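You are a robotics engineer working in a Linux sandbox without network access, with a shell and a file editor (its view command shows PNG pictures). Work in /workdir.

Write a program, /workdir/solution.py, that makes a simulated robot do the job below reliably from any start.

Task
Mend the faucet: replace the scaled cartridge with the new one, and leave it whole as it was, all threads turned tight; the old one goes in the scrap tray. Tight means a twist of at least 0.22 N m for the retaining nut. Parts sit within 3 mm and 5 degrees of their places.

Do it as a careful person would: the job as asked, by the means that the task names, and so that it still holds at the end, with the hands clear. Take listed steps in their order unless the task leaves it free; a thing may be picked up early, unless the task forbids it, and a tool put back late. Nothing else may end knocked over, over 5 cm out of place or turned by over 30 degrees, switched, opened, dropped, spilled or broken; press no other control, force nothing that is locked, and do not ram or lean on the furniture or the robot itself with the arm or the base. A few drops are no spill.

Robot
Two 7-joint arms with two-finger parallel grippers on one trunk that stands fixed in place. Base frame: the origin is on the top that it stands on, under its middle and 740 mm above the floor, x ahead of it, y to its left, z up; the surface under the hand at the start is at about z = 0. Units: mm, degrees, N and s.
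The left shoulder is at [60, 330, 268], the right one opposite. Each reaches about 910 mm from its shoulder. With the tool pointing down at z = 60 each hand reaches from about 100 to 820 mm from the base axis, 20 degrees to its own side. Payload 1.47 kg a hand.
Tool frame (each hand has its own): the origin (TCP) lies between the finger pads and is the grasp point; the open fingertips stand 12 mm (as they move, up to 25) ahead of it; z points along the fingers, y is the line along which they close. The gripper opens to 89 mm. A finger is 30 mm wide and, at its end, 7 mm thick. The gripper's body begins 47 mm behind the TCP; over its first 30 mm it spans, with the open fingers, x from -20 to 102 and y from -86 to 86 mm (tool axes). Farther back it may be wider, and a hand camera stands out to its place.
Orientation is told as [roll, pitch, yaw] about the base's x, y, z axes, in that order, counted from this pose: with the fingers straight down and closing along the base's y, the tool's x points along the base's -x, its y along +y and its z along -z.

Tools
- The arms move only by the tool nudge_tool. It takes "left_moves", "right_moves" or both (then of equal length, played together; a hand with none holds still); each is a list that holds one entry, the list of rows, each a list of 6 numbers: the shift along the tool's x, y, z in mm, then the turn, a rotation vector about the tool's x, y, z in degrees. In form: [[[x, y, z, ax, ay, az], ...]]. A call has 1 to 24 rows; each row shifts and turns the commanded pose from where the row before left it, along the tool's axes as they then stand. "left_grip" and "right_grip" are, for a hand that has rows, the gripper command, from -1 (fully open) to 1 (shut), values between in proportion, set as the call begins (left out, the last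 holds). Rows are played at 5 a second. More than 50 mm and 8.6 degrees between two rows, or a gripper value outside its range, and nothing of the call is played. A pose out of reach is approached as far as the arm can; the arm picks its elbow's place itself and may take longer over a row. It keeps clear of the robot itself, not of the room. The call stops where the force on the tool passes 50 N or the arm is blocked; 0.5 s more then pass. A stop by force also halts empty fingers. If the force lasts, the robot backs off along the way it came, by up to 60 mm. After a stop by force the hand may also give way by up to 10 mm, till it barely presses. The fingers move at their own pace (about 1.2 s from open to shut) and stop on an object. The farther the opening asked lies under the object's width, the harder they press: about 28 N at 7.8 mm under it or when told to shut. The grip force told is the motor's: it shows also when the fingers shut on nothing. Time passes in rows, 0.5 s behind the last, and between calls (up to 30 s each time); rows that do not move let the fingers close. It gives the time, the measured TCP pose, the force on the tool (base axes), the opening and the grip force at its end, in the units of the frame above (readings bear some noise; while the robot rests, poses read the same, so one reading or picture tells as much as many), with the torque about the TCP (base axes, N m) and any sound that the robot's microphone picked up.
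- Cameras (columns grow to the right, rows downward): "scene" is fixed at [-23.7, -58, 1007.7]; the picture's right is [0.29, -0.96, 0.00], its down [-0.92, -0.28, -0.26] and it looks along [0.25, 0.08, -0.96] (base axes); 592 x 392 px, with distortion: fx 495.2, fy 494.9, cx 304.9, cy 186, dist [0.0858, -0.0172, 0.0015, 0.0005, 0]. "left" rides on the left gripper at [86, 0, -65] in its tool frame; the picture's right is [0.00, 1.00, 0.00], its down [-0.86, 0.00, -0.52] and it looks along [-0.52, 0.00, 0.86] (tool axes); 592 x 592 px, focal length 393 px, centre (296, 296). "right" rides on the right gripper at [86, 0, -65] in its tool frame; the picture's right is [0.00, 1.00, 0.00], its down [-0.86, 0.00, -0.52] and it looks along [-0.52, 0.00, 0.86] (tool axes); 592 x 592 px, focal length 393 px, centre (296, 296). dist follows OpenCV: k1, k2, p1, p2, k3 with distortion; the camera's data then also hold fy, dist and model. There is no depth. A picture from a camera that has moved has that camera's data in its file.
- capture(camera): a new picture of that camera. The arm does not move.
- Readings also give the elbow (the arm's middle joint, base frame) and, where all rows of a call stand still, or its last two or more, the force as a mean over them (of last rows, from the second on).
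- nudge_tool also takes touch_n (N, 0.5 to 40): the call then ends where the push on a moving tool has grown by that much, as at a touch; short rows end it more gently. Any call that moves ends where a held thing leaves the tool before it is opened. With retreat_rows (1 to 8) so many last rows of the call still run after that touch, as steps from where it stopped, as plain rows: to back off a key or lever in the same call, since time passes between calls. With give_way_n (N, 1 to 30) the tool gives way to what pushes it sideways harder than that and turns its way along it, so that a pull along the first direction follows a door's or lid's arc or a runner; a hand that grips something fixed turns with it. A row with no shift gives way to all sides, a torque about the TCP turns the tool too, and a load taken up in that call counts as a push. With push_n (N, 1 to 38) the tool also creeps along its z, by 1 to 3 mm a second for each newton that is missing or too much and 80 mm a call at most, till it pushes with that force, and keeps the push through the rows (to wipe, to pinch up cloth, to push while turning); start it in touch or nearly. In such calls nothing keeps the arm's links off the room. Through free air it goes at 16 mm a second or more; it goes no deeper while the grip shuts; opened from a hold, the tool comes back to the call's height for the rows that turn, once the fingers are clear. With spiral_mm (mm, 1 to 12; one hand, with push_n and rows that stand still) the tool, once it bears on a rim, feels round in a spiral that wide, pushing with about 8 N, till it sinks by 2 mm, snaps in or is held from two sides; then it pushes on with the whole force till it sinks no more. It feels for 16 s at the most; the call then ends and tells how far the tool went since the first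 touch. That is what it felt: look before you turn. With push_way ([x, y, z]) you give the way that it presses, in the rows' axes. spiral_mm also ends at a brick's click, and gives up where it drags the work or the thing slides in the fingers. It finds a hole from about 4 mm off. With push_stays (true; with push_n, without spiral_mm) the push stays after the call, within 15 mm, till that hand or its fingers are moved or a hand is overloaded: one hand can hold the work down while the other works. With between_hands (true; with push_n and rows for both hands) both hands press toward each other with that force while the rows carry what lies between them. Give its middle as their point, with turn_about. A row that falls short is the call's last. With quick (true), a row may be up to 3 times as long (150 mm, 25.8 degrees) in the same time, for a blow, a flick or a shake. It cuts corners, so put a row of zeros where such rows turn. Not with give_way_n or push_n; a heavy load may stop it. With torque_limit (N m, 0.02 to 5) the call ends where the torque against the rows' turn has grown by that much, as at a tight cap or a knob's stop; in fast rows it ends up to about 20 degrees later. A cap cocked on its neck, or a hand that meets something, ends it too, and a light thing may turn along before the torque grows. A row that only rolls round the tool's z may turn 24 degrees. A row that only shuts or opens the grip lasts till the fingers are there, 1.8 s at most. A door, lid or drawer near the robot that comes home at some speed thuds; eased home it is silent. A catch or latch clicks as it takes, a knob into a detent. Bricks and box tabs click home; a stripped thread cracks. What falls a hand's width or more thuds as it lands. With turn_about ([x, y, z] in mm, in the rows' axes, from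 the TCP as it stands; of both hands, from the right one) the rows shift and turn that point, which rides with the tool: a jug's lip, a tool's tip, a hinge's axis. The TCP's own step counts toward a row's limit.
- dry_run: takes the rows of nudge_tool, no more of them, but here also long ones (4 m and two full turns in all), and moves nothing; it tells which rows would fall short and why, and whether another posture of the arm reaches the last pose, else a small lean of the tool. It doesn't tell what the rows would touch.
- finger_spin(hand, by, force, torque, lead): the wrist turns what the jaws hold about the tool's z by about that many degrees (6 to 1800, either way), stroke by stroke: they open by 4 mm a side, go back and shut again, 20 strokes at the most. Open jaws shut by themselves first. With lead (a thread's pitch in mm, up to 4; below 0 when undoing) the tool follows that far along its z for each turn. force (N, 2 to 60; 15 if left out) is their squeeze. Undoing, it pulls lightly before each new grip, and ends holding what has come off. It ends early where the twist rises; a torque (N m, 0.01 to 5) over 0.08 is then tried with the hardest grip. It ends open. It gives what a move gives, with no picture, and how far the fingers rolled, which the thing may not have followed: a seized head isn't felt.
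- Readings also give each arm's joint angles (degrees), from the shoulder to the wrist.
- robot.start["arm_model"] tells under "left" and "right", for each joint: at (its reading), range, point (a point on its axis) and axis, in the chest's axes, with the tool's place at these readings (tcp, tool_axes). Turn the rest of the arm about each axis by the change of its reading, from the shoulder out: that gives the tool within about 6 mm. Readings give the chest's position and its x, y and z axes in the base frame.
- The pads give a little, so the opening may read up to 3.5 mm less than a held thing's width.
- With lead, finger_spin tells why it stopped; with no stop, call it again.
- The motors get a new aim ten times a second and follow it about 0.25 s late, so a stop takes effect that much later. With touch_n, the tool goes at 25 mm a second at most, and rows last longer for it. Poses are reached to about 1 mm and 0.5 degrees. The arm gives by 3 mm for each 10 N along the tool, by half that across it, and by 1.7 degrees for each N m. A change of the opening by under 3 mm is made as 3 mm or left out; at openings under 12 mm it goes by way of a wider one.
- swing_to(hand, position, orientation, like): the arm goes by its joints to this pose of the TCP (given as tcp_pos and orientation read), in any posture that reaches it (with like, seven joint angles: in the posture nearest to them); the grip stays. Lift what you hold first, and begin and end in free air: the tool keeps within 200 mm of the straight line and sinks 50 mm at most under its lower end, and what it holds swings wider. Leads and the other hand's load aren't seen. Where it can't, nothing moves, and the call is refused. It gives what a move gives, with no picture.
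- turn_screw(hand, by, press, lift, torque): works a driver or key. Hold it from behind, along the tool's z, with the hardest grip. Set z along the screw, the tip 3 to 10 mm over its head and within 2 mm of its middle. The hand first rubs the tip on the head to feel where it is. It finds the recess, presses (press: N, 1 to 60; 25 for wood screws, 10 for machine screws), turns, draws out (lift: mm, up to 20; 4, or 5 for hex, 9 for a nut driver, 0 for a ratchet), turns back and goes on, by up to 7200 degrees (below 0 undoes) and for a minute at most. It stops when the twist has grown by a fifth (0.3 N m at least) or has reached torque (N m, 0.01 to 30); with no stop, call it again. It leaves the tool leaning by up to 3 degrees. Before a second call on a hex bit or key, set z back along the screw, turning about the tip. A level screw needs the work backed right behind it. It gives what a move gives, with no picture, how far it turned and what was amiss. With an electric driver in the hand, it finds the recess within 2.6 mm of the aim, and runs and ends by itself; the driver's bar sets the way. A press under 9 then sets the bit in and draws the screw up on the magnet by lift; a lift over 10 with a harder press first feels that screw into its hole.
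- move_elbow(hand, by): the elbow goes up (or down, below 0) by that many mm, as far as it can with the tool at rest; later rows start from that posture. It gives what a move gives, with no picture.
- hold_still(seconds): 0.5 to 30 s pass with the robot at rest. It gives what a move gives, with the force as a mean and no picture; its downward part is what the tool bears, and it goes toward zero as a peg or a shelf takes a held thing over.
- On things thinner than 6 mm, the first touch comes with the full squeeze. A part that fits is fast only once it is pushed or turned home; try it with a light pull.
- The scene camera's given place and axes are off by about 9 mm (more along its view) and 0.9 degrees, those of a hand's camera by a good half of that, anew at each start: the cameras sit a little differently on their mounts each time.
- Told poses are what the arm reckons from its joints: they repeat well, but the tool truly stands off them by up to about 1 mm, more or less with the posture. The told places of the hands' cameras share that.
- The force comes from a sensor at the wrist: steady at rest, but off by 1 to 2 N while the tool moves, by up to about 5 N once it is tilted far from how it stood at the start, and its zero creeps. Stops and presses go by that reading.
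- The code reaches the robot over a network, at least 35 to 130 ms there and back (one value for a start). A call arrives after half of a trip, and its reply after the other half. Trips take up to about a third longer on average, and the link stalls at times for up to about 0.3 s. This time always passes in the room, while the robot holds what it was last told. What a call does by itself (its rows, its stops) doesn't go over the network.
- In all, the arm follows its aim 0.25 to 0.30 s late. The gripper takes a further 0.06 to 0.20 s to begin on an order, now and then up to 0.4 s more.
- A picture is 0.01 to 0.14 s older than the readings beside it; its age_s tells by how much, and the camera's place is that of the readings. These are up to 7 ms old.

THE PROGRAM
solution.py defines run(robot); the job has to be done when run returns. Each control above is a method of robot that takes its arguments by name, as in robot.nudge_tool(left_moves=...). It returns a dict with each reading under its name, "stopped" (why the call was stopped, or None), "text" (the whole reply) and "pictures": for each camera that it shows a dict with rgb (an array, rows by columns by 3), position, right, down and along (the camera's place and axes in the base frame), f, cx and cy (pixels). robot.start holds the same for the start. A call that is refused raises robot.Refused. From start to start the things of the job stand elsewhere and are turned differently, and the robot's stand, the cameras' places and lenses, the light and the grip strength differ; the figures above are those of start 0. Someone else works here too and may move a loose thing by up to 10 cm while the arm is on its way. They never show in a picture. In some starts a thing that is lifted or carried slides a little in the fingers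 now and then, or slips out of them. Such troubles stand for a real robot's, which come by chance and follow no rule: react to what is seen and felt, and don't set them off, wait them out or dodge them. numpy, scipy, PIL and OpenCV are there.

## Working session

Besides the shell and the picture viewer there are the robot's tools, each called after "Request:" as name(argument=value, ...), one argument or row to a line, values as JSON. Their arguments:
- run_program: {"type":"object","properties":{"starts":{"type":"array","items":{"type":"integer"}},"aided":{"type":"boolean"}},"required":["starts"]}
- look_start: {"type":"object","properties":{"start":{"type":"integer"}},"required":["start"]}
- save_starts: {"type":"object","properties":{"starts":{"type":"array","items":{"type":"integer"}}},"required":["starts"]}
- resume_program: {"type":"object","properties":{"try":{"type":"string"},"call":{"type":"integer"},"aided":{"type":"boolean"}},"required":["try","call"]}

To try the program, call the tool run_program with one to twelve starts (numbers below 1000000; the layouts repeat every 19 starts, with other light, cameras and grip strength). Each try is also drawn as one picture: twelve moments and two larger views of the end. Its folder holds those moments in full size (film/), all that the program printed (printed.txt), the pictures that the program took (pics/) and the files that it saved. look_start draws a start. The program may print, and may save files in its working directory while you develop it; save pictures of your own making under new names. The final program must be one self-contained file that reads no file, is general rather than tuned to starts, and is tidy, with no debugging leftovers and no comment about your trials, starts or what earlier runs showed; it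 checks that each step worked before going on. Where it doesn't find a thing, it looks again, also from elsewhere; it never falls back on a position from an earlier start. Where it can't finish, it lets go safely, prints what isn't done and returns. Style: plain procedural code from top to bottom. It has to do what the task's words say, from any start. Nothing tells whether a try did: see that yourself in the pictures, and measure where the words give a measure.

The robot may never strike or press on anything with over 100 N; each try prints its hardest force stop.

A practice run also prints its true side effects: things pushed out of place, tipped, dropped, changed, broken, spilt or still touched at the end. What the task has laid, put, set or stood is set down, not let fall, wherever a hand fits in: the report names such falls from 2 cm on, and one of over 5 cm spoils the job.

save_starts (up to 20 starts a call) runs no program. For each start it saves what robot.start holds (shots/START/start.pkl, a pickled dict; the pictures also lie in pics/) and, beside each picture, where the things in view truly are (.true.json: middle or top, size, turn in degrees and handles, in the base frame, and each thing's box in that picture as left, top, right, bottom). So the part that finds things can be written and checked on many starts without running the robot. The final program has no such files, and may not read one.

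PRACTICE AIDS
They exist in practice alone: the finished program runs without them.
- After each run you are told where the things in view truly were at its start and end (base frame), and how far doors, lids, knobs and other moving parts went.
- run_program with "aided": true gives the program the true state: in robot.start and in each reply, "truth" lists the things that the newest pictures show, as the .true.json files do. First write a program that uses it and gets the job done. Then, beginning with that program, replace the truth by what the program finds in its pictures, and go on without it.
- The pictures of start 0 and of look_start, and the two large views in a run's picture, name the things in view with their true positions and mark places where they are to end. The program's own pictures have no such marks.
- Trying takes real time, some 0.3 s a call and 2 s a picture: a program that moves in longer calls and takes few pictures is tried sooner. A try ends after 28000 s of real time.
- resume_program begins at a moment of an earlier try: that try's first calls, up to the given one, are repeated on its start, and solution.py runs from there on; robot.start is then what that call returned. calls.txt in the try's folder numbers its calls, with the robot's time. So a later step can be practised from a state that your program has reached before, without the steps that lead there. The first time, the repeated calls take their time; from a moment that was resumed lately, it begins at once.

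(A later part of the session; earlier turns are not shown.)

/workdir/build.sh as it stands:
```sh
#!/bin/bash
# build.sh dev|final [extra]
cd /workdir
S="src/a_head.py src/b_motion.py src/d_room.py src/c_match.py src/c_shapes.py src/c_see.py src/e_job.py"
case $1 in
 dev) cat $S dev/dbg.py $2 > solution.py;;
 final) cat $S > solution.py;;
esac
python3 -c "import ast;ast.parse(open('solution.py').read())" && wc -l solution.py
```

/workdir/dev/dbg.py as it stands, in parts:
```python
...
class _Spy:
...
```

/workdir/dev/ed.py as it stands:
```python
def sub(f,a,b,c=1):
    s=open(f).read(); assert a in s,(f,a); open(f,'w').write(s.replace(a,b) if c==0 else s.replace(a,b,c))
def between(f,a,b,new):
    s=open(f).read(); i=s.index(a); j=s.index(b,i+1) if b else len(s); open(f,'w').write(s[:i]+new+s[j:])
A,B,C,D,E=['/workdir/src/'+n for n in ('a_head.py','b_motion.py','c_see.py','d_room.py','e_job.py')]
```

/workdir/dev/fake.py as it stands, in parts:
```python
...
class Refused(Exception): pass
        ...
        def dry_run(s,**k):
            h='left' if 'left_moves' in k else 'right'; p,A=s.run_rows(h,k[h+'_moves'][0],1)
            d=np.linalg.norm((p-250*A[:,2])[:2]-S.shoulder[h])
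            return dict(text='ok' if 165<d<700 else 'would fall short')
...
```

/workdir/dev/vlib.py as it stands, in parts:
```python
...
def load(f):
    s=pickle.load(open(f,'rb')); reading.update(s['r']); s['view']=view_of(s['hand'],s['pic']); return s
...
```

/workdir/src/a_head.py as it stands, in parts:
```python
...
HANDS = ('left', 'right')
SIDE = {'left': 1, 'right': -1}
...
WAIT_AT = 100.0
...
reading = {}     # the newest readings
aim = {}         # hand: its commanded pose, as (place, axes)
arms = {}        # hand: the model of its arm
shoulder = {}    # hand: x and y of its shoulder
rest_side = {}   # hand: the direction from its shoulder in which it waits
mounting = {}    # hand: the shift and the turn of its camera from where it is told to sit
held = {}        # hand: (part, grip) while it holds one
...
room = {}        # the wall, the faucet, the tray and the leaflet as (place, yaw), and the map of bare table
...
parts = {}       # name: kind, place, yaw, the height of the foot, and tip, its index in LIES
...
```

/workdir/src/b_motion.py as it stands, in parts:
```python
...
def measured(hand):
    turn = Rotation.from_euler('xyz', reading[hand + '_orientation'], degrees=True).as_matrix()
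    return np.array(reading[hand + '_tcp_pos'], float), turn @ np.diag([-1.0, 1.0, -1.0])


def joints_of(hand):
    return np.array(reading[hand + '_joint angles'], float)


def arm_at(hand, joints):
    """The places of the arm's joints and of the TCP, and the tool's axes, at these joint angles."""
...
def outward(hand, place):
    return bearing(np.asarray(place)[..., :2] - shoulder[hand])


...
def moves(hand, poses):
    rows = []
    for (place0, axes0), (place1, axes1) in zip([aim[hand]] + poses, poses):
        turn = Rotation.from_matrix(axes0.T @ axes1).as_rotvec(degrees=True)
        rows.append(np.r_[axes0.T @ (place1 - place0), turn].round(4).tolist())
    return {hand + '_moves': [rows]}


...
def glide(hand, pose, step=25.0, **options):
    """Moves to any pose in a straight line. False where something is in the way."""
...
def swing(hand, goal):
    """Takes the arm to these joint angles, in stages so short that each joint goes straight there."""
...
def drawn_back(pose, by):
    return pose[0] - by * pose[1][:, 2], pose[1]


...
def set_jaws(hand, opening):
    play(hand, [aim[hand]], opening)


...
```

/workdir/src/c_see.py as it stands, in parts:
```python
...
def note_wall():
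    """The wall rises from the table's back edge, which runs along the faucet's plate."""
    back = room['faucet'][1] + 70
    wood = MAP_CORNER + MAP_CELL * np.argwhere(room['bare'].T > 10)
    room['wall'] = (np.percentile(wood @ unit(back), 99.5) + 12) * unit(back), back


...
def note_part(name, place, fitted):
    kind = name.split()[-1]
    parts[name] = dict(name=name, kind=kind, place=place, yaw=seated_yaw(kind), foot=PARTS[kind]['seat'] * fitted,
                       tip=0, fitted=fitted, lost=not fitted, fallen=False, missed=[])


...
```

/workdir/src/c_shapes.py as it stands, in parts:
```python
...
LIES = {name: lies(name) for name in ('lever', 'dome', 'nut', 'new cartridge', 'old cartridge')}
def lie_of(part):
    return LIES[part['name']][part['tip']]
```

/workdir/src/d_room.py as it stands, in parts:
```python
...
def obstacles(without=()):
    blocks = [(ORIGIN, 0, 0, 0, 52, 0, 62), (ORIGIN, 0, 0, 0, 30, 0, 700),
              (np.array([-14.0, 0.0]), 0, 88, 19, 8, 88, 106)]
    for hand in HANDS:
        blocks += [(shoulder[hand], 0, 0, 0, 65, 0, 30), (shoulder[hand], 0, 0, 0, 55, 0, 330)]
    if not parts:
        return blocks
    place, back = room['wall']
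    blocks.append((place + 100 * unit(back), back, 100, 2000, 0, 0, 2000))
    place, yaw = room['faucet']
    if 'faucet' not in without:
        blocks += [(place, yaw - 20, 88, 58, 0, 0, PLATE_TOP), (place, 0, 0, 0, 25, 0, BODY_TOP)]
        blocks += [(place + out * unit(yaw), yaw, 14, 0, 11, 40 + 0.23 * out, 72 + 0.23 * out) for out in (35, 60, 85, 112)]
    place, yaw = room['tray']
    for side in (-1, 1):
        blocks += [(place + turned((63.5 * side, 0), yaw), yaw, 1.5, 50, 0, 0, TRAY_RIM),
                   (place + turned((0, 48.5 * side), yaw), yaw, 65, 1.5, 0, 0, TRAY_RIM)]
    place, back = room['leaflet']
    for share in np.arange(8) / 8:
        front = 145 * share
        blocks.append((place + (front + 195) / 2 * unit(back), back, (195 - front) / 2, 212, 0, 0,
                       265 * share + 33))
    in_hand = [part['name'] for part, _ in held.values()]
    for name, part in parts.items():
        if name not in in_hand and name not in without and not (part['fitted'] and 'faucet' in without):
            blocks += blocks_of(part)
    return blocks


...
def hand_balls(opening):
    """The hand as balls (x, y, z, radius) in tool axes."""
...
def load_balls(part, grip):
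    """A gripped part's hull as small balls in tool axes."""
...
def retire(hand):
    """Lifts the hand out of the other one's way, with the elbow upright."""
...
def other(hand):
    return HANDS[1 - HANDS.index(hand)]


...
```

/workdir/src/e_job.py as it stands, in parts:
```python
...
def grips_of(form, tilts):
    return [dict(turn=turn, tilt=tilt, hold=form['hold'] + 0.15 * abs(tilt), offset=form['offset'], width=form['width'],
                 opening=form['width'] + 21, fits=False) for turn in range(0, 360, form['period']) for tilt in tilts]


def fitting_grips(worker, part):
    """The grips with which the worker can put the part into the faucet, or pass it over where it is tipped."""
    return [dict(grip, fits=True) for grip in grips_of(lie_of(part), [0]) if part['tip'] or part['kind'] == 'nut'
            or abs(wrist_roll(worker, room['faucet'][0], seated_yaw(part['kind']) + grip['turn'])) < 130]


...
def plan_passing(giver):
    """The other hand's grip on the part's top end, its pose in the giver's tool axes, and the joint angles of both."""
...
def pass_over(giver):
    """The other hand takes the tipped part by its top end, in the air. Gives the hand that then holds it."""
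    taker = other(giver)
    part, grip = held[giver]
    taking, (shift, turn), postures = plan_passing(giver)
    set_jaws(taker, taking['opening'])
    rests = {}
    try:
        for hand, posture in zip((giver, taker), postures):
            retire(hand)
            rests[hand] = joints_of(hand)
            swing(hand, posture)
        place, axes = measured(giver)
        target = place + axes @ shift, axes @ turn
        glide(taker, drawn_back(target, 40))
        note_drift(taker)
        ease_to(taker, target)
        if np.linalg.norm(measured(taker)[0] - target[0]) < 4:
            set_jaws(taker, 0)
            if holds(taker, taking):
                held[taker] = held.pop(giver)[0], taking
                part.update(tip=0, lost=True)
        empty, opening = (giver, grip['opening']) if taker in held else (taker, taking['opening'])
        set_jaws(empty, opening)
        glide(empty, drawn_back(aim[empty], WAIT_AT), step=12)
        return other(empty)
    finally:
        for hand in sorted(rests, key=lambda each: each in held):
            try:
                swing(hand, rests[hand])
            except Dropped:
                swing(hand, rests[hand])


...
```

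```bash
cd /workdir; cat > /tmp/e1.py <<'EOF'
exec(open('/workdir/dev/ed.py').read())
sub(E,'''        for hand, posture in zip((giver, taker), postures):
            retire(hand)
            rests[hand] = joints_of(hand)
            swing(hand, posture)
''','''        for hand, posture in ((taker, postures[1]), (giver, postures[0])):
            rests[hand] = joints_of(hand)
            swing(hand, posture)
''')
sub(E,'''    set_jaws(taker, taking['opening'])
    rests = {}
''','''    for hand in HANDS:
        retire(hand)
    set_jaws(taker, taking['opening'])
    rests = {}
''')
sub(E,'''        for hand in sorted(rests, key=lambda each: each in held):
''','''        for hand in reversed(rests):
''')
EOF
python3 /tmp/e1.py; ./build.sh dev
cat > dev/p2.py <<'EOF'
exec(open('/workdir/dev/vlib.py').read())
np.set_printoptions(precision=2,suppress=True,linewidth=200)
arms.update(pickle.load(open('/workdir/shots/0/start.pkl','rb'))['arm_model'])
s=load('runs/026_start137/p19_sight.pkl'); room.update(s['room'])
shoulder.update(left=np.array([60.,330]),right=np.array([60.,-330])); note_wall()
for n in LIES: note_part(n, room['faucet'][0], True)
def world(hand,q,b):
    p,a=arm_at(hand,q); B=np.c_[p[-1]+b[:,:3]@a.T,b[:,3]]
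    arm=np.r_[np.linspace(p[1],p[3],6),np.linspace(p[3],p[5],8)]
    return np.r_[B,np.c_[arm,np.full(len(arm),50)]],p
for name in ('lever','dome','nut','new cartridge'):
  for tip in range(1,len(LIES[name])):
    part=parts[name]; part['tip']=tip
    giver,taker='right','left'
    for g in fitting_grips(giver,part)[:2]:
        held.clear(); held[giver]=part,g; t=time.time()
        taking,(shift,turn),q=plan_passing(giver)
        bg=np.r_[hand_balls(g['width']),load_balls(part,g)]; bt=hand_balls(taking['opening'])
        out=[]
        for order in (0,1):
          o=[]
          for rs in ((-25,50),(-25,40),(-58,-58),(40,-25),(45,45),(30,30)):
            m=[]
            for r1,r2 in itertools.product((-60,60),repeat=2):
              rg=np.r_[rs[0],-15,0,65,0,130,r1]; rt=np.r_[rs[1],-15,0,65,0,130,r2]
              seq=[(x,rt) for x in np.linspace(rg,q[0],12)]+[(q[0],x) for x in np.linspace(rt,q[1],12)] if order==0 else [(rg,x) for x in np.linspace(rt,q[1],12)]+[(x,q[1]) for x in np.linspace(rg,q[0],12)]
              for qg,qt in seq:
                (G,pg),(T,pt)=world(giver,qg,bg),world(taker,qt,bt)
                m.append((distance_matrix(G[:,:3],T[:,:3])-G[:,3:]-T[:,3]).min())
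            o.append(int(min(m)))
          out.append(o)
        print(name,tip,g['turn'],out)
    part['tip']=0
EOF
cat dev/vlib.py; python3 dev/p2.py; grep -n "rest_side" src/*.py; grep -n -B12 -A3 REFUSED runs/038_start154/log.txt | cut -c1-260 | head -60
```

```text
1651 solution.py
import sys,glob,pickle,time,os
sys.path.insert(0,'/workdir/dev')
from scipy.spatial import ConvexHull
from scipy.optimize import least_squares
for n in ('a_head','b_motion','d_room','c_match','c_shapes','c_see','e_job'):
    if os.path.exists(f'/workdir/src/{n}.py'): exec(compile(open(f'/workdir/src/{n}.py').read(),n,'exec'))
mounting.update({h:np.zeros(6) for h in HANDS})
import crop as CR
TN = {'lever': 'faucet lever', 'dome': 'dome cover', 'nut': 'retaining nut', 'old cartridge': 'scaled cartridge', 'new cartridge': 'cartridge'}
def tpose(name,T):
    o=next((o for o in T if o['name']==TN[name]),None)
    if o is None: return None
    c = np.array(o['centre'][:2], float); yaw = o['yaw']
    if name == 'lever': c = c - 33.5 * unit(yaw)
    if 'cartridge' in name: c = c + 1.0 * unit(yaw); yaw += 180
    return c, yaw, o['foot_top_z'][0]
def load(f):
    s=pickle.load(open(f,'rb')); reading.update(s['r']); s['view']=view_of(s['hand'],s['pic']); return s
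def overlay(view,shape,place,yaw,foot,half=40,size=400,zc=12,label=''):
    cam=camera_of(view['picture'],mounting[view['hand']]); o=np.r_[place,foot]
    R=Rotation.from_euler('z',yaw,degrees=True).as_matrix(); sh=in_sight(shape,(cam[0]-o)@R)
    c=project(cam,o+zc*UP); k=393*half/((o+zc*UP-cam[0])@cam[1][2]); s=2*k/size
    im=cv2.warpAffine(view['picture']['rgb'][:,:,::-1],np.array([[s,0,c[0]-k],[0,s,c[1]-k]]),(size,size),flags=cv2.WARP_INVERSE_MAP|cv2.INTER_CUBIC)
    for p,col in zip((project(cam,o+shape['points'][sh]@R.T)-c+k)/s,shape['colour'][sh]):
        if col<0: cv2.circle(im,(int(round(p[0])),int(round(p[1]))),1,(0,255,0),-1)
    cv2.putText(im,label,(3,14),0,0.45,(0,0,255),1)
    return im
lever 1 0 [[54, 56, 75, 73, 25, 60], [75, 75, 82, 28, 24, 31]]
lever 1 180 [[54, 54, 74, 72, 6, 53], [72, 72, 82, 15, 15, 20]]
lever 2 0 [[50, 53, 53, 53, 46, 53], [50, 50, 53, 29, 27, 27]]
lever 2 180 [[49, 52, 53, 53, 37, 53], [53, 53, 53, 16, 5, 41]]
lever 3 0 [[51, 47, 48, 46, 33, 46], [53, 53, 53, 25, 6, 49]]
lever 3 180 [[36, 38, 45, 43, 9, 41], [53, 53, 53, 19, 11, 34]]
dome 1 0 [[58, 60, 80, 78, 21, 65], [86, 86, 89, 30, 20, 48]]
dome 1 20 [[57, 59, 80, 78, 19, 63], [86, 86, 89, 28, 20, 49]]
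dome 2 0 [[13, 22, 28, 28, 15, 28], [28, 28, 28, 16, 11, 26]]
dome 2 180 [[70, 73, 87, 83, 50, 76], [89, 89, 89, 48, 35, 68]]
nut 1 0 [[56, 61, 83, 81, 20, 66], [89, 89, 91, 41, 31, 59]]
nut 1 60 [[58, 59, 83, 81, 20, 66], [89, 89, 91, 41, 31, 60]]
nut 2 0 [[10, 30, 41, 41, 16, 41], [41, 41, 41, 32, 26, 39]]
nut 2 180 [[71, 74, 88, 85, 50, 77], [91, 91, 91, 64, 45, 83]]
new cartridge 1 0 [[9, 31, 55, 55, 18, 55], [55, 55, 55, 43, 37, 52]]
new cartridge 1 180 [[45, 49, 66, 61, 48, 53], [66, 66, 66, 66, 51, 66]]
src/a_head.py:63:rest_side = {}   # hand: the direction from its shoulder in which it waits
src/d_room.py:166:    rest = np.r_[shoulder[hand] + 260 * unit(rest_side[hand]), 600]
src/d_room.py:181:        go(hand, [(rest, rest_side[hand] + roll, 0)])
src/d_room.py:182:    posture = [-SIDE[hand] * rest_side[hand], -15, 0, 65, 0, 130, SIDE[hand] * roll]
src/d_room.py:185:                                      orientation=[0, 0, float(wrap(rest_side[hand] + roll + 180))]))
src/e_job.py:499:        rest_side[hand] = outward(hand, aim[hand][0])
607-668 t1014 take/grasp/set_jaws l [298.2, 481.4, 29.1] o [0.0, 0.2, -139.6] F [0.5, 0.0, 0.6] Tz 0.0 w 46.8 q [-25, -8, -7, 167, -3, 21, 10] eg 734 {'grip': 1.0}
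608-   ## grasp True [('dome', [298.1, 481.7], -120, 0.0, 1)]   cpu 0.0
609-669 t1015 take/lift l [297.8, 481.4, 48.9] o [-0.1, 0.2, -139.6] F [0.5, 0.0, 0.1] Tz 0.0 w 46.8 q [-25, -14, -7, 166, -4, 27, 10] eg 743 
610-670 t1017 pass_over/set_jaws r [254.2, -156.7, 599.8] o [0.1, 0.1, -92.9] F [0.8, 0.2, -0.2] Tz -0.02 w 66.0 q [40, -15, 0, 64, 0, 130, -45] eg 261 {'grip': -0.49}
611-672 t1023 pass_over/retire/travel l [267.8, 177.1, 377.2] o [0.0, 0.0, 151.1] F [0.7, 0.2, 0.2] Tz 0.0 w 46.8 q [12, -43, 13, 127, 9, 95, -5] eg 861 
612-673 t1025 pass_over/retire/travel l [260.9, 109.5, 450.4] o [-0.1, -0.2, 140.1] F [0.7, 0.1, 0.0] Tz 0.0 w 46.8 q [15, -31, 19, 106, 10, 103, -5] eg 818 
613-674 t1026 pass_over/retire l [260.9, 109.7, 450.2] o [-0.1, -0.2, 140.1] F [0.5, 0.1, -0.1] Tz 0.0 w 46.8 q [15, -31, 19, 106, 10, 103, -5] eg 818 
614-675 t1028 pass_over/retire l [280.3, 467.1, 599.4] o [0.0, -0.1, -140.5] F [0.8, 0.2, 0.2] Tz 0.0 w 46.8 q [-11, -15, -12, 64, -4, 130, 13] eg 756 
615-676 t1030 pass_over/retire l [281.4, 466.8, 599.9] o [0.0, -0.2, -140.7] F [0.6, 0.1, 0.2] Tz 0.0 w 46.8 q [-30, -14, 0, 64, 0, 130, 7] eg 736 
616-677 t1031 pass_over/swing l [345.5, 305.0, 537.8] o [27.4, -13.9, -175.9] F [0.7, 0.0, 0.5] Tz -0.05 w 46.8 q [-13, -13, -4, 81, 29, 128, 4] eg 742 
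617-678 t1032 pass_over/swing l [328.6, 151.1, 535.3] o [63.0, -14.8, 154.1] F [0.6, 0.0, 0.2] Tz -0.06 w 46.8 q [2, -12, -7, 99, 58, 125, 0] eg 743 
618-679 t1034 pass_over/swing l [299.6, 55.6, 566.3] o [98.1, -10.7, 137.8] F [0.9, 0.3, 0.0] Tz -0.05 w 46.8 q [18, -11, -10, 116, 87, 122, -2] eg 740 
619:REFUSED swing_to it found no way there; nothing moved
620-680 t1035 pass_over/swing l [328.8, 152.1, 535.0] o [62.8, -14.9, 154.4] F [1.0, 0.3, 0.4] Tz -0.09 w 46.4 q [4, -12, -9, 99, 58, 125, 1] eg 745 
621-681 t1037 pass_over/swing l [344.9, 305.3, 537.3] o [27.4, -13.7, -176.0] F [0.7, 0.0, 0.0] Tz -0.05 w 46.4 q [-12, -13, -5, 81, 28, 128, 4] eg 744 
622-682 t1038 pass_over/swing l [280.9, 467.6, 600.1] o [0.1, -0.1, -140.6] F [0.5, 0.1, -0.1] Tz 0.0 w 46.4 q [-29, -14, -1, 64, 0, 130, 8] eg 737 
623-683 t1039 pass_over/set_jaws r [254.2, -156.7, 599.8] o [0.1, 0.1, -92.9] F [0.8, 0.1, -0.3] Tz -0.02 w 66.0 q [40, -15, 0, 64, 0, 130, -45] eg 261 {'grip': -0.49}
624-684 t1041 pass_over/swing l [344.9, 304.6, 537.4] o [27.6, -13.6, -176.0] F [0.5, 0.1, 0.2] Tz -0.02 w 46.4 q [-12, -13, -5, 81, 29, 128, 4] eg 744 
625-685 t1042 pass_over/swing l [328.0, 151.2, 535.5] o [62.8, -15.0, 153.9] F [0.6, 0.1, 0.1] Tz -0.04 w 46.4 q [2, -12, -7, 98, 58, 125, 0] eg 743 
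626-686 t1043 pass_over/swing l [299.1, 55.7, 566.5] o [98.4, -10.5, 137.6] F [0.7, 0.3, 0.1] Tz -0.01 w 46.4 q [18, -11, -10, 116, 87, 123, -2] eg 740 
627:REFUSED swing_to it found no way there; nothing moved
628-687 t1045 pass_over/swing l [327.7, 151.2, 535.1] o [63.2, -15.2, 153.9] F [0.8, -0.1, 0.2] Tz -0.07 w 46.4 q [3, -12, -8, 99, 58, 125, 1] eg 743 
629-688 t1046 pass_over/swing l [344.3, 304.6, 537.3] o [27.1, -13.7, -176.0] F [-0.1, 0.1, 0.5] Tz 0.0 w 46.0 q [-11, -13, -5, 81, 28, 128, 4] eg 744 
630-689 t1048 pass_over/swing l [280.6, 466.7, 600.4] o [-0.1, 0.0, -140.6] F [0.7, -0.3, 0.2] Tz 0.01 w 46.0 q [-29, -14, -1, 64, 0, 130, 8] eg 737 
631-690 t1049 pass_over/set_jaws r [254.2, -156.8, 599.8] o [0.1, 0.1, -92.9] F [0.7, 0.2, -0.3] Tz -0.02 w 66.0 q [40, -15, 0, 64, 0, 130, -45] eg 261 {'grip': -0.49}
632-691 t1050 pass_over/swing l [344.9, 303.6, 537.3] o [27.3, -13.8, -176.1] F [0.6, -0.1, 0.2] Tz -0.04 w 46.0 q [-12, -13, -5, 81, 28, 128, 4] eg 743 
633-692 t1052 pass_over/swing l [327.8, 150.7, 535.4] o [63.0, -14.9, 153.9] F [0.5, -0.4, 0.5] Tz -0.06 w 46.0 q [2, -12, -7, 99, 58, 125, 0] eg 744 
634-693 t1053 pass_over/swing l [298.8, 55.8, 566.7] o [98.0, -10.5, 137.8] F [0.7, 0.3, 0.1] Tz -0.03 w 46.0 q [17, -11, -10, 116, 87, 123, -2] eg 740 
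635:REFUSED swing_to it found no way there; nothing moved
636-694 t1054 pass_over/swing l [327.1, 151.7, 534.8] o [62.4, -15.2, 154.2] F [0.7, -0.2, 0.4] Tz -0.08 w 46.0 q [3, -12, -8, 98, 57, 125, 1] eg 744 
637-695 t1056 pass_over/swing l [344.0, 304.2, 537.5] o [27.2, -13.8, -176.1] F [0.7, 0.1, 0.0] Tz -0.04 w 45.6 q [-12, -13, -5, 81, 28, 128, 4] eg 744 
638-696 t1057 pass_over/swing l [280.7, 466.4, 600.8] o [0.0, 0.1, -141.0] F [0.6, -0.4, 0.0] Tz 0.0 w 45.6 q [-28, -15, -1, 64, 0, 130, 8] eg 738 
639-697 t1058 pass_over/set_jaws r [254.2, -156.7, 599.8] o [0.1, 0.1, -92.9] F [0.7, 0.3, -0.1] Tz -0.02 w 66.0 q [40, -15, 0, 64, 0, 130, -45] eg 261 {'grip': -0.49}
640-698 t1060 pass_over/swing l [344.7, 304.0, 538.3] o [27.3, -13.6, -176.0] F [0.5, 0.0, 0.1] Tz -0.03 w 45.6 q [-12, -13, -5, 81, 28, 128, 4] eg 743 
641-699 t1061 pass_over/swing l [327.1, 150.6, 535.4] o [63.0, -15.0, 154.2] F [0.9, 0.1, 0.0] Tz -0.07 w 45.6 q [3, -12, -7, 99, 58, 125, 1] eg 744 
642-700 t1063 pass_over/swing l [298.7, 55.1, 567.0] o [98.5, -10.5, 137.8] F [0.6, 0.2, -0.1] Tz -0.01 w 45.6 q [18, -11, -10, 116, 87, 122, -2] eg 740 
643:REFUSED swing_to it found no way there; nothing moved
644-701 t1064 pass_over/swing l [326.9, 150.2, 535.6] o [62.9, -14.8, 154.1] F [0.6, 0.1, 0.0] Tz -0.05 w 45.6 q [3, -12, -8, 99, 58, 125, 1] eg 745 
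645-702 t1066 pass_over/swing l [344.7, 304.1, 538.4] o [27.4, -13.5, -175.7] F [0.4, 0.3, 0.3] Tz -0.02 w 45.6 q [-11, -13, -5, 81, 28, 127, 5] eg 745 
646-703 t1067 pass_over/swing l [280.2, 466.4, 601.0] o [0.1, 0.1, -140.9] F [0.6, 0.0, 0.4] Tz 0.0 w 45.6 q [-28, -15, -2, 64, 0, 130, 8] eg 738 
647-704 t1068 pass_over/set_jaws r [254.3, -156.7, 599.8] o [0.1, 0.1, -92.9] F [0.7, 0.1, -0.2] Tz -0.02 w 66.0 q [40, -15, 0, 64, 0, 130, -45] eg 261 {'grip': -0.49}
648-705 t1070 pass_over/swing l [344.1, 304.6, 537.7] o [27.3, -13.6, -175.6] F [0.5, -0.1, 0.1] Tz -0.04 w 45.6 q [-12, -14, -5, 81, 28, 127, 5] eg 744 
649-706 t1071 pass_over/swing l [327.2, 150.5, 535.5] o [62.6, -15.0, 154.1] F [0.7, 0.1, 0.5] Tz -0.06 w 45.6 q [3, -12, -8, 99, 58, 125, 1] eg 745 
650-707 t1072 pass_over/swing l [298.5, 55.1, 566.4] o [98.4, -10.7, 137.5] F [0.7, 0.3, 0.2] Tz -0.02 w 45.6 q [18, -11, -10, 116, 87, 123, -2] eg 739 
651:REFUSED swing_to it found no way there; nothing moved
652-708 t1074 pass_over/swing l [327.3, 150.4, 534.9] o [62.9, -15.1, 153.9] F [0.5, 0.3, 0.2] Tz -0.02 w 45.6 q [3, -12, -8, 99, 58, 125, 1] eg 744 
653-709 t1075 pass_over/swing l [344.4, 304.1, 537.1] o [27.2, -13.8, -175.8] F [0.6, 0.1, 0.2] Tz -0.04 w 45.6 q [-11, -13, -5, 81, 28, 127, 5] eg 744 
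654-710 t1077 pass_over/swing l [279.7, 466.7, 600.3] o [0.3, 0.3, -140.2] F [0.6, 0.2, 0.4] Tz 0.0 w 45.6 q [-28, -15, -2, 64, 0, 130, 8] eg 739 
655-711 t1078 pass_over/set_jaws r [254.2, -156.6, 599.8] o [0.1, 0.1, -92.8] F [0.7, 0.2, -0.1] Tz -0.01 w 66.0 q [40, -15, 0, 64, 0, 130, -45] eg 261 {'grip': -0.49}
656-712 t1079 pass_over/swing l [344.1, 303.6, 537.7] o [27.4, -13.7, -175.7] F [0.8, -0.1, 0.2] Tz -0.05 w 45.6 q [-12, -14, -5, 81, 28, 127, 5] eg 745 
657-713 t1081 pass_over/swing l [326.8, 150.2, 535.7] o [62.8, -15.0, 154.1] F [0.7, 0.1, 0.2] Tz -0.05 w 45.6 q [4, -12, -8, 99, 58, 125, 1] eg 745 
658-714 t1082 pass_over/swing l [298.3, 55.6, 566.8] o [98.4, -10.8, 137.6] F [0.5, 0.3, 0.2] Tz 0.0 w 45.6 q [18, -11, -10, 116, 87, 123, -2] eg 740 
659:REFUSED swing_to it found no way there; nothing moved
660-715 t1084 pass_over/swing l [326.6, 151.1, 535.3] o [63.0, -15.4, 154.3] F [0.4, 0.0, 0.3] Tz -0.03 w 45.6 q [3, -12, -7, 99, 58, 125, 1] eg 745 
661-716 t1085 pass_over/swing l [343.7, 304.0, 538.0] o [27.1, -13.6, -175.7] F [0.5, -0.1, 0.3] Tz -0.03 w 45.6 q [-11, -14, -5, 81, 28, 127, 5] eg 745 
662-717 t1086 pass_over/swing l [279.7, 466.9, 600.3] o [0.1, 0.5, -140.4] F [0.6, 0.2, 0.2] Tz 0.0 w 45.6 q [-27, -15, -2, 65, 0, 130, 8] eg 741 
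663-718 t1088 pass_over/set_jaws r [254.2, -156.6, 599.8] o [0.1, 0.1, -92.8] F [0.8, 0.1, -0.1] Tz -0.02 w 66.0 q [40, -15, 0, 64, 0, 130, -45] eg 261 {'grip': -0.49}
664-719 t1089 pass_over/swing l [344.5, 303.7, 536.7] o [27.2, -13.5, -175.8] F [0.6, -0.3, 0.2] Tz -0.04 w 45.2 q [-11, -14, -5, 82, 28, 127, 5] eg 746 
665-720 t1090 pass_over/swing l [326.6, 149.7, 535.1] o [62.9, -15.1, 154.3] F [0.2, 0.2, 0.2] Tz 0.01 w 45.2 q [3, -12, -8, 99, 58, 125, 1] eg 745 
666-721 t1092 pass_over/swing l [298.4, 55.1, 566.2] o [98.4, -11.0, 137.9] F [0.7, 0.5, 0.0] Tz 0.0 w 45.2 q [19, -11, -11, 117, 87, 122, -2] eg 742 
```

```bash
cd /workdir; python3 - <<'EOF'
import pickle,numpy as np,glob,json
for s in sorted(int(x.split('/')[1]) for x in glob.glob('shots/*/start.pkl')):
    d=pickle.load(open(f'shots/{s}/start.pkl','rb'))
    o=[]
    for h,sg in (('left',1),('right',-1)):
        v=np.array(d[h+'_tcp_pos'][:2])-d['arm_model'][h]['point'][0][:2]
        o.append(round(-sg*np.degrees(np.arctan2(v[1],v[0]))))
    f=None
    for j in glob.glob(f'shots/{s}/pics/*.true.json'):
        T=json.load(open(j))
        T=T if isinstance(T,list) else T.get('things',T)
        for t in T:
            if t['name']=='dome cover' or t['name']=='faucet lever': f=t.get('centre')
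    print(s,s%19,o,f)
EOF
```

```text
0 0 [32, 18] [214.0, -32.0, 119.0]
1 1 [22, 41] [214.0, 68.0, 119.0]
2 2 [-33, 46] [271.0, 180.0, 119.0]
3 3 [47, -34] [315.0, -224.0, 119.0]
4 4 [54, -31] [264.0, -181.0, 119.0]
5 5 [-15, 41] [214.0, 68.0, 119.0]
6 6 [54, -17] [315.0, -224.0, 119.0]
7 7 [57, -29] [245.0, -153.0, 119.0]
8 8 [41, -12] [245.0, -153.0, 119.0]
9 9 [45, -33] [315.0, -224.0, 119.0]
10 10 [50, -16] [315.0, -224.0, 119.0]
11 11 [40, -17] [245.0, -153.0, 119.0]
12 12 [5, 37] [214.0, 68.0, 119.0]
13 13 [38, 10] [264.0, -82.0, 119.0]
14 14 [42, -23] [315.0, -224.0, 119.0]
15 15 [57, -20] [245.0, -153.0, 119.0]
16 16 [34, 30] [264.0, -31.0, 119.0]
17 17 [56, -11] [245.0, -153.0, 119.0]
18 18 [48, 22] [264.0, -32.0, 119.0]
19 0 [35, 28] [214.0, -31.0, 119.0]
21 2 [-29, 48] [271.0, 180.0, 119.0]
27 8 [41, -22] [245.0, -153.0, 119.0]
38 0 [32, 27] [214.0, -31.0, 119.0]
40 2 [-26, 41] [271.0, 180.0, 119.0]
46 8 [49, -23] [245.0, -153.0, 119.0]
59 2 [-22, 46] [271.0, 180.0, 119.0]
65 8 [48, -25] [245.0, -153.0, 119.0]
100003 6 [47, -17] [315.0, -224.0, 119.0]
250007 5 [-12, 36] [214.0, 68.0, 119.0]
333331 14 [55, -14] [315.0, -224.0, 119.0]
487001 12 [11, 30] [214.0, 68.0, 119.0]
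555552 11 [57, -35] [245.0, -153.0, 119.0]
690013 9 [51, -29] [315.0, -224.0, 119.0]
777773 8 [56, -22] [245.0, -153.0, 119.0]
999001 0 [34, 31] [214.0, -32.0, 119.0]
```

```bash
cd /workdir; python3 - <<'EOF'
s=open('dev/p2.py').read()
s=s.replace("for order in (0,1):","for order in (0,1,2):").replace("((-25,50),(-25,40),(-58,-58),(40,-25),(45,45),(30,30))","((-25,55),(-25,40),(8,35),(22,41),(34,30),(45,20))")
s=s.replace("              for qg,qt in seq:","              if order==2: seq=list(zip(np.linspace(rg,q[0],16),np.linspace(rt,q[1],16)))\n              for qg,qt in seq:")
s=s.replace("print(name,tip,g['turn'],out)","print(name,tip,g['turn'],out,q.round().astype(int).tolist() if name=='dome' else '',arm_at(giver,q[0])[0][-1].round(),arm_at(taker,q[1])[0][-1].round())")
open('dev/p2.py','w').write(s)
EOF
python3 dev/p2.py
```

```text
lever 1 0 [[52, 56, 57, 45, 60, 65], [75, 75, 44, 35, 29, 24], [67, 65, 38, 30, 27, 29]]  [309.   1. 570.] [254.  49. 689.]
lever 1 180 [[52, 54, 48, 25, 48, 66], [72, 72, 39, 27, 18, 15], [58, 61, 20, 9, 10, 12]]  [307.  -1. 571.] [257.  50. 691.]
lever 2 0 [[48, 53, 53, 52, 53, 53], [50, 50, 26, 25, 27, 27], [51, 52, 24, 11, 16, 17]]  [326. -33. 535.] [325.  38. 637.]
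lever 2 180 [[46, 52, 53, 51, 53, 53], [53, 53, 53, 53, 32, 5], [53, 53, 53, 53, 53, 48]]  [292. -29. 557.] [291.  59. 644.]
lever 3 0 [[53, 47, 46, 48, 46, 46], [53, 53, 53, 53, 45, 6], [53, 53, 53, 50, 43, 35]]  [334.  -4. 554.] [240.  44. 620.]
lever 3 180 [[39, 38, 41, 38, 41, 41], [53, 53, 53, 44, 29, 11], [53, 53, 53, 48, 40, 39]]  [305.   6. 584.] [211.  64. 640.]
dome 1 0 [[61, 60, 62, 55, 63, 69], [86, 86, 65, 54, 45, 20], [79, 77, 55, 43, 33, 29]] [[36, -10, -15, 134, 117, 120, -6], [54, -46, 0, 103, 0, 72, 5]] [305.  -8. 573.] [244.  77. 661.]
dome 1 20 [[60, 59, 62, 55, 58, 69], [86, 86, 66, 55, 44, 20], [78, 76, 54, 43, 28, 22]] [[36, -10, -15, 134, 117, 120, -16], [54, -46, 0, 103, 0, 72, 15]] [305.  -8. 573.] [244.  77. 661.]
dome 2 0 [[15, 22, 28, 20, 28, 28], [28, 28, 28, 28, 23, 11], [28, 28, 28, 28, 28, 26]] [[18, -23, 5, 100, 48, 93, -91], [54, -44, 0, 104, 0, 74, 34]] [312. -18. 555.] [254.  68. 635.]
dome 2 180 [[70, 73, 74, 72, 76, 78], [89, 89, 89, 81, 60, 35], [89, 89, 89, 79, 65, 55]] [[17, -24, 5, 100, 48, 92, 89], [54, -44, 0, 104, 0, 74, 73]] [312. -18. 555.] [254.  68. 635.]
nut 1 0 [[59, 61, 64, 53, 62, 71], [89, 89, 70, 62, 58, 31], [81, 80, 61, 52, 41, 35]]  [306.  -9. 573.] [236.  87. 667.]
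nut 1 60 [[59, 59, 62, 53, 62, 71], [89, 89, 71, 63, 58, 31], [82, 81, 61, 52, 41, 35]]  [306.  -9. 573.] [236.  87. 667.]
nut 2 0 [[8, 30, 41, 28, 41, 41], [41, 41, 41, 41, 37, 26], [41, 41, 41, 41, 39, 38]]  [313. -19. 556.] [249.  74. 643.]
nut 2 180 [[70, 74, 75, 74, 77, 80], [91, 91, 91, 91, 76, 45], [91, 91, 91, 89, 78, 69]]  [313. -19. 555.] [249.  74. 643.]
new cartridge 1 0 [[10, 31, 48, 28, 55, 55], [55, 55, 55, 55, 50, 37], [55, 55, 55, 53, 52, 52]]  [313. -19. 557.] [248.  77. 646.]
new cartridge 1 180 [[45, 49, 51, 49, 53, 55], [66, 66, 66, 66, 66, 51], [66, 66, 66, 65, 61, 58]]  [313. -19. 555.] [247.  76. 645.]
```

```bash
cd /workdir; ls runs | tail -30; for d in runs/03[6-9]*; do if grep -q "pass_over/swing" $d/log.txt 2>/dev/null; then echo $d; grep -E "pass_over/(swing|glide|ease)|REFUSED" $d/log.txt | awk 'NR<=16' | sed -E 's/ F \[.*\] Tz \S+//' | cut -c1-170; fi; done
```

```text
033_start161
033_start162
033_start163
033_start164
033_start165
033_start166
033_start167
033_start168
034_start154
034_start166
035_start168
036_start153
036_start154
036_start156
036_start159
036_start160
036_start161
036_start162
036_start163
036_start164
036_start166
036_start167
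036_start169
037_start167
038_start153
038_start154
038_start162
038_start163
038_start166
038_start169
runs/037_start167
1513 t2638 pass_over/swing r [325.2, -356.5, 583.6] o [-10.1, -5.0, 126.0] w 9.9 q [-24, -21, 3, 75, 15, 123, 41] eg 755 
1514 t2639 pass_over/swing r [337.4, -260.0, 571.1] o [-13.9, -18.6, 108.5] w 9.9 q [-24, -28, 8, 87, 30, 115, 71] eg 764 
1515 t2641 pass_over/swing r [336.3, -167.6, 561.0] o [-4.1, -34.8, 84.4] w 9.9 q [-24, -34, 13, 98, 45, 108, 100] eg 769 
1516 t2642 pass_over/swing r [329.1, -89.5, 549.9] o [24.5, -41.6, 46.5] w 9.9 q [-25, -41, 18, 110, 60, 101, 130] eg 775 
1517 t2644 pass_over/swing r [325.8, -32.9, 534.5] o [54.3, -27.1, 10.0] w 9.9 q [-23, -47, 22, 122, 75, 93, 160] eg 784 
1518 t2645 pass_over/swing l [275.5, 66.3, 608.7] o [16.9, 14.2, -178.6] w 62.7 q [50, -23, 0, 80, 0, 100, 50] eg 258 
1519 t2647 pass_over/swing l [325.3, 38.1, 636.6] o [31.4, 32.4, -178.3] w 62.7 q [48, -31, 0, 96, -1, 71, 40] eg 257 
1520 t2648 pass_over/glide l [352.7, 7.2, 593.4] o [31.4, 32.0, -178.8] w 62.7 q [48, -29, 0, 102, 0, 62, 39] eg 258 
1521 t2649 pass_over/ease_to/glide l [359.7, -0.1, 582.7] o [31.4, 31.9, -178.9] w 62.7 q [48, -28, 0, 104, 0, 60, 39] eg 259 {'touch_n': 8}
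1522 t2651 pass_over/ease_to/glide l [365.4, -6.4, 573.9] o [31.4, 32.0, -178.8] w 62.7 q [48, -27, 0, 105, 0, 58, 39] eg 258 {'touch_n': 8}
1523 t2652 pass_over/ease_to/glide l [372.2, -13.9, 564.5] o [31.4, 31.9, -178.8] w 62.7 q [48, -26, 0, 106, 0, 56, 39] eg 259 {'touch_n': 8}
1526 t2658 pass_over/glide r [313.9, -118.1, 587.1] o [54.3, -27.3, 10.0] w 30.4 q [-23, -42, 9, 113, 67, 104, 160] eg 790 
1527 t2659 pass_over/swing r [320.3, -169.3, 580.4] o [25.9, -39.6, 42.8] w 30.4 q [-20, -36, 5, 103, 53, 108, 131] eg 789 
1528 t2661 pass_over/swing r [325.7, -233.2, 576.5] o [-0.9, -33.7, 78.4] w 30.4 q [-22, -31, 4, 93, 40, 114, 101] eg 777 
1529 t2662 pass_over/swing r [325.0, -304.2, 578.0] o [-11.3, -19.0, 103.0] w 30.4 q [-22, -26, 2, 84, 26, 119, 72] eg 769 
1530 t2664 pass_over/swing r [314.8, -377.5, 585.4] o [-8.8, -5.8, 123.1] w 30.4 q [-23, -20, 0, 74, 12, 125, 42] eg 759 
runs/038_start154
677 t1031 pass_over/swing l [345.5, 305.0, 537.8] o [27.4, -13.9, -175.9] w 46.8 q [-13, -13, -4, 81, 29, 128, 4] eg 742 
678 t1032 pass_over/swing l [328.6, 151.1, 535.3] o [63.0, -14.8, 154.1] w 46.8 q [2, -12, -7, 99, 58, 125, 0] eg 743 
679 t1034 pass_over/swing l [299.6, 55.6, 566.3] o [98.1, -10.7, 137.8] w 46.8 q [18, -11, -10, 116, 87, 122, -2] eg 740 
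REFUSED swing_to it found no way there; nothing moved
680 t1035 pass_over/swing l [328.8, 152.1, 535.0] o [62.8, -14.9, 154.4] w 46.4 q [4, -12, -9, 99, 58, 125, 1] eg 745 
681 t1037 pass_over/swing l [344.9, 305.3, 537.3] o [27.4, -13.7, -176.0] w 46.4 q [-12, -13, -5, 81, 28, 128, 4] eg 744 
682 t1038 pass_over/swing l [280.9, 467.6, 600.1] o [0.1, -0.1, -140.6] w 46.4 q [-29, -14, -1, 64, 0, 130, 8] eg 737 
684 t1041 pass_over/swing l [344.9, 304.6, 537.4] o [27.6, -13.6, -176.0] w 46.4 q [-12, -13, -5, 81, 29, 128, 4] eg 744 
685 t1042 pass_over/swing l [328.0, 151.2, 535.5] o [62.8, -15.0, 153.9] w 46.4 q [2, -12, -7, 98, 58, 125, 0] eg 743 
686 t1043 pass_over/swing l [299.1, 55.7, 566.5] o [98.4, -10.5, 137.6] w 46.4 q [18, -11, -10, 116, 87, 123, -2] eg 740 
REFUSED swing_to it found no way there; nothing moved
687 t1045 pass_over/swing l [327.7, 151.2, 535.1] o [63.2, -15.2, 153.9] w 46.4 q [3, -12, -8, 99, 58, 125, 1] eg 743 
688 t1046 pass_over/swing l [344.3, 304.6, 537.3] o [27.1, -13.7, -176.0] w 46.0 q [-11, -13, -5, 81, 28, 128, 4] eg 744 
689 t1048 pass_over/swing l [280.6, 466.7, 600.4] o [-0.1, 0.0, -140.6] w 46.0 q [-29, -14, -1, 64, 0, 130, 8] eg 737 
691 t1050 pass_over/swing l [344.9, 303.6, 537.3] o [27.3, -13.8, -176.1] w 46.0 q [-12, -13, -5, 81, 28, 128, 4] eg 743 
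692 t1052 pass_over/swing l [327.8, 150.7, 535.4] o [63.0, -14.9, 153.9] w 46.0 q [2, -12, -7, 99, 58, 125, 0] eg 744 
```

```bash
cd /workdir; cat > /tmp/t_pass.py <<'EOF'

def _test(r):
    global robot
    robot = r
    reading.update(robot.start)
    room['wall'] = np.array([1500.0, 0.0]), 0.0
    room['faucet'] = np.array([250.0, 0.0]), 0.0
    for hand in HANDS:
        aim[hand] = measured(hand)
        arms[hand] = robot.start['arm_model'][hand]
        shoulder[hand] = np.array(arms[hand]['point'][0][:2])
        rest_side[hand] = outward(hand, aim[hand][0])
        mounting[hand] = np.zeros(6)
    q1 = {h: -SIDE[h] * rest_side[h] for h in HANDS}
    giver = 'left' if q1['left'] < q1['right'] + 20 else 'right'
    taker = other(giver)
    for h in HANDS: retire(h)
    rests = {h: joints_of(h) for h in HANDS}
    print(giver, rests)
    for name in ('lever', 'dome', 'nut', 'new cartridge'):
        for tip in range(1, len(LIES[name])):
            part = dict(name=name, kind=name.split()[-1], tip=tip)
            for g in grips_of(lie_of(part), [0])[:2 if lie_of(part)['period'] == 180 else 1]:
                held[giver] = part, g
                taking, (shift, turn), q = plan_passing(giver)
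                held.clear()
                set_jaws(giver, g['width']); set_jaws(taker, taking['opening'])
                out = []
                for order in (((giver, q[0]), (taker, q[1])), ((taker, q[1]), (giver, q[0]))):
                    done = []
                    try:
                        for h, p in order:
                            done.append(h); swing(h, p)
                        place, axes = measured(giver)
                        target = place + axes @ shift, axes @ turn
                        glide(taker, target)
                        miss = np.linalg.norm(measured(taker)[0] - target[0])
                        glide(giver, drawn_back(aim[giver], WAIT_AT))
                        out.append('ok %.1f' % miss)
                        done = [taker, giver]
                    except Stuck as e:
                        out.append('X ' + ('giver' if done[-1] == giver else 'taker') + str(joints_of(done[-1]).round().astype(int).tolist()))
                    for h in reversed(done):
                        try: swing(h, rests[h])
                        except Stuck: out.append('BACK ' + ('giver' if h == giver else 'taker'))
                    for h in HANDS: retire(h)
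                print(name, tip, g['turn'], out, q.round().astype(int).tolist())
def run(r): _test(_Spy(r))
EOF
./build.sh dev /tmp/t_pass.py
```

```text
1699 solution.py
```

Request:
run_program(
  starts=[154,0],
  aided=true,
)

```text
start 154: the program ran to its end; ended at 661 s after 470 calls; force stops 0; side effects: none; picture: runs/039_start154/film.png
truly, at the start (base frame, mm): cartridge middle [202.0, 329.0, 37.0], turned 22.0 degrees; dome cover middle [285.0, 210.0, 97.0], turned -115.0 degrees; faucet lever middle [271.0, 180.0, 119.0], turned -115.0 degrees; leaflet middle [499.0, 65.0, 133.0], turned -144.0 degrees
truly, at the end (base frame, mm): cartridge middle [202.0, 329.0, 37.0], turned 22.0 degrees; dome cover middle [285.0, 210.0, 97.0], turned -115.0 degrees; faucet lever middle [271.0, 180.0, 119.0], turned -115.0 degrees; faucet scrap top [68.0, 135.0, 4.0], turned -158.0 degrees
left {'left': array([-31.7, -15. ,  -0.2,  64.3,   0.2, 130.8,  60. ]), 'right': array([ 41.8, -14.9,   0.2,  64.3,  -0.2, 130.7, -60. ])}
lever 1 0 ['X giver[18, -11, -10, 115, 87, 121, 50]', 'X giver[16, -11, -8, 116, 88, 122, 50]'] [[35, -10, -14, 133, 117, 118, 47], [55, -39, 0, 96, 0, 72, -21]]
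lever 1 180 ['X giver[12, -12, -8, 110, 78, 123, -64]', 'X giver[13, -12, -10, 110, 77, 123, -63]'] [[35, -10, -14, 133, 116, 118, -125], [55, -39, 0, 95, 0, 72, -13]]
lever 2 0 ['ok 0.6', 'ok 0.7'] [[20, -19, 4, 98, 48, 90, 2], [57, -42, 0, 105, 0, 74, 85]]
lever 2 180 ['ok 0.6', 'ok 0.7'] [[57, -24, -15, 96, 29, 81, -160], [60, -48, 0, 107, 1, 73, 83]]
lever 3 0 ['ok 0.7', 'ok 0.5'] [[-24, -47, 23, 122, 75, 94, 160], [48, -31, 0, 96, -1, 71, 40]]
lever 3 180 ['ok 1.1', 'ok 0.5'] [[15, -30, 5, 106, 50, 92, -4], [50, -38, 0, 99, 0, 73, 59]]
dome 1 0 ['X giver[19, -11, -11, 116, 88, 123, 70]', 'X giver[18, -11, -10, 116, 88, 123, 71]'] [[36, -10, -15, 134, 117, 120, 74], [54, -46, 0, 103, 0, 72, -75]]
dome 2 0 ['ok 1.7', 'ok 1.3'] [[19, -22, 4, 99, 47, 94, -90], [54, -44, 0, 104, 0, 74, -65]]
dome 2 180 ['ok 0.9', 'ok 0.6'] [[17, -24, 5, 100, 48, 92, 89], [54, -44, 0, 104, 0, 74, 73]]
nut 1 0 ['X giver[18, -11, -11, 116, 87, 122, 7]', 'X giver[18, -11, -11, 116, 86, 123, 7]'] [[35, -10, -15, 133, 116, 120, -11], [54, -48, 0, 103, 0, 72, 10]]
nut 2 0 ['ok 1.0', 'ok 0.6'] [[17, -24, 6, 101, 47, 91, -91], [54, -45, 0, 104, 0, 74, 132]]
nut 2 180 ['ok 1.1', 'ok 0.3'] [[17, -24, 6, 100, 47, 92, 89], [54, -45, 0, 104, 0, 74, 73]]
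new cartridge 1 0 ['ok 1.6', 'ok 1.0'] [[15, -26, 7, 102, 47, 90, -91], [54, -45, 0, 104, 0, 74, 160]]
new cartridge 1 180 ['ok 1.0', 'ok 1.1'] [[16, -24, 6, 100, 47, 92, 89], [54, -45, 0, 104, 0, 74, 72]]

start 0: the program ran to its end; ended at 636 s after 464 calls; force stops 0; side effects: none; picture: runs/039_start0/film.png
truly, at the start (base frame, mm): cartridge middle [229.0, 243.0, 37.0], turned -45.0 degrees; dome cover middle [203.0, 0.0, 97.0], turned -70.0 degrees; faucet lever middle [214.0, -32.0, 119.0], turned -70.0 degrees; faucet scrap top [253.0, -255.0, 4.0], turned -70.0 degrees; leaflet middle [531.0, 85.0, 133.0], turned -87.0 degrees; scrap tray middle [253.0, -255.0, 13.0], turned -70.0 degrees
truly, at the end (base frame, mm): cartridge middle [229.0, 243.0, 37.0], turned -45.0 degrees; dome cover middle [203.0, 0.0, 97.0], turned -70.0 degrees; faucet lever middle [214.0, -32.0, 119.0], turned -70.0 degrees; faucet scrap top [253.0, -255.0, 4.0], turned -70.0 degrees
left {'left': array([ 31.4, -14.9,   0.6,  64. ,  -0.2, 130.9, -60.2]), 'right': array([ 19.1, -15.2,  -0.5,  64.7,  -0.4, 130.4, -59.8])}
lever 1 0 ['X giver[31, -11, -7, 116, 88, 122, 20]', 'X giver[33, -10, -9, 115, 88, 122, 20]'] [[35, -9, -14, 133, 117, 118, 47], [55, -39, 0, 96, 0, 72, -21]]
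lever 1 180 ['X giver[35, -11, -11, 116, 87, 122, -108]', 'X giver[35, -11, -11, 116, 87, 121, -109]'] [[35, -10, -14, 133, 116, 118, -125], [55, -39, 0, 95, 0, 72, -13]]
lever 2 0 ['ok 0.5', 'ok 0.7'] [[20, -19, 4, 98, 48, 90, 2], [57, -42, 0, 105, 0, 74, 85]]
lever 2 180 ['ok 0.4', 'ok 1.1'] [[57, -24, -15, 96, 29, 80, -160], [60, -48, 0, 107, 1, 73, 83]]
lever 3 0 ['ok 1.4', 'ok 0.9'] [[-24, -47, 23, 122, 76, 93, 160], [48, -31, 0, 96, -1, 71, 40]]
lever 3 180 ['ok 0.3', 'ok 0.7'] [[15, -30, 6, 106, 51, 92, -4], [50, -38, 0, 99, 0, 73, 59]]
dome 1 0 ['X giver[29, -11, -6, 116, 88, 124, 40]', 'X giver[31, -11, -8, 116, 88, 124, 40]'] [[36, -10, -15, 134, 117, 120, 74], [54, -46, 0, 103, 0, 72, -75]]
dome 2 0 ['ok 1.3', 'ok 1.7'] [[19, -22, 4, 99, 47, 93, -90], [54, -44, 0, 104, 0, 74, -65]]
dome 2 180 ['ok 0.4', 'ok 0.9'] [[17, -23, 5, 100, 48, 92, 89], [54, -44, 0, 104, 0, 74, 73]]
nut 1 0 ['X giver[34, -11, -10, 116, 86, 123, -23]', 'X giver[32, -11, -9, 116, 87, 123, -23]'] [[35, -10, -15, 133, 116, 120, -11], [54, -48, 0, 103, 0, 72, 10]]
nut 2 0 ['ok 0.7', 'ok 0.3'] [[17, -24, 6, 101, 47, 92, -91], [54, -45, 0, 104, 0, 74, 132]]
nut 2 180 ['ok 0.5', 'ok 0.7'] [[17, -24, 6, 100, 47, 92, 89], [54, -45, 0, 104, 0, 74, 73]]
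new cartridge 1 0 ['ok 0.6', 'ok 1.3'] [[15, -26, 7, 102, 47, 90, -91], [54, -45, 0, 104, 0, 74, 160]]
new cartridge 1 180 ['ok 0.7', 'ok 0.9'] [[16, -24, 6, 101, 47, 91, 89], [54, -45, 0, 104, 0, 74, 72]]
```

```bash
cd /workdir; python3 - <<'EOF'
import pickle
d=pickle.load(open('shots/0/start.pkl','rb'))
print(d['arm_model']['left']['range'])
EOF
cat > /tmp/t_pass2.py <<'EOF'

def _test(r):
    global robot
    robot = r
    reading.update(robot.start)
    room['wall'] = np.array([1500.0, 0.0]), 0.0
    room['faucet'] = np.array([250.0, 0.0]), 0.0
    for hand in HANDS:
        aim[hand] = measured(hand)
        arms[hand] = robot.start['arm_model'][hand]
        shoulder[hand] = np.array(arms[hand]['point'][0][:2])
        rest_side[hand] = outward(hand, aim[hand][0])
        mounting[hand] = np.zeros(6)
    rest_side['right'] = -20
    for h in HANDS: retire(h)
    base = np.array([18, -11, -10, 116, 87, 122, 0.])
    swing('left', base)
    def probe(goal):
        swing('left', base)
        last = None
        for s in np.linspace(0, 1, 9)[1:]:
            q = base + s * (np.array(goal) - base)
            try: swing('left', q)
            except Stuck:
                p, a = arm_at('left', q)
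                print(goal, 'refused at', q.round().tolist(), 'tcp', p[-1].round(), 'z', a[:, 2].round(2), 'wrist', p[4].round(), 'elbow', p[3].round())
                print('   ', robot.dry_run(**moves('left', [(p[-1], a)]))['text'][:300])
                return
        print(goal, 'ok', joints_of('left'))
    probe([35, -10, -15, 133, 116, 120, 0])
    probe([35, -11, -10, 116, 87, 122, 0])
    probe([18, -11, -10, 140, 87, 122, 0])
    probe([18, -11, -10, 116, 135, 122, 0])
    probe([35, -10, -15, 133, 116, 100, 0])
    probe([20, -10, -20, 115, 116, 100, 0])
def run(r): _test(_Spy(r))
EOF
./build.sh dev /tmp/t_pass2.py
```

```text
[[-175.0, 175.0], [-116.0, 118.0], [-175.0, 175.0], [-3.0, 181.0], [-175.0, 175.0], [-95.0, 178.0], [-175.0, 175.0]]
1687 solution.py
```

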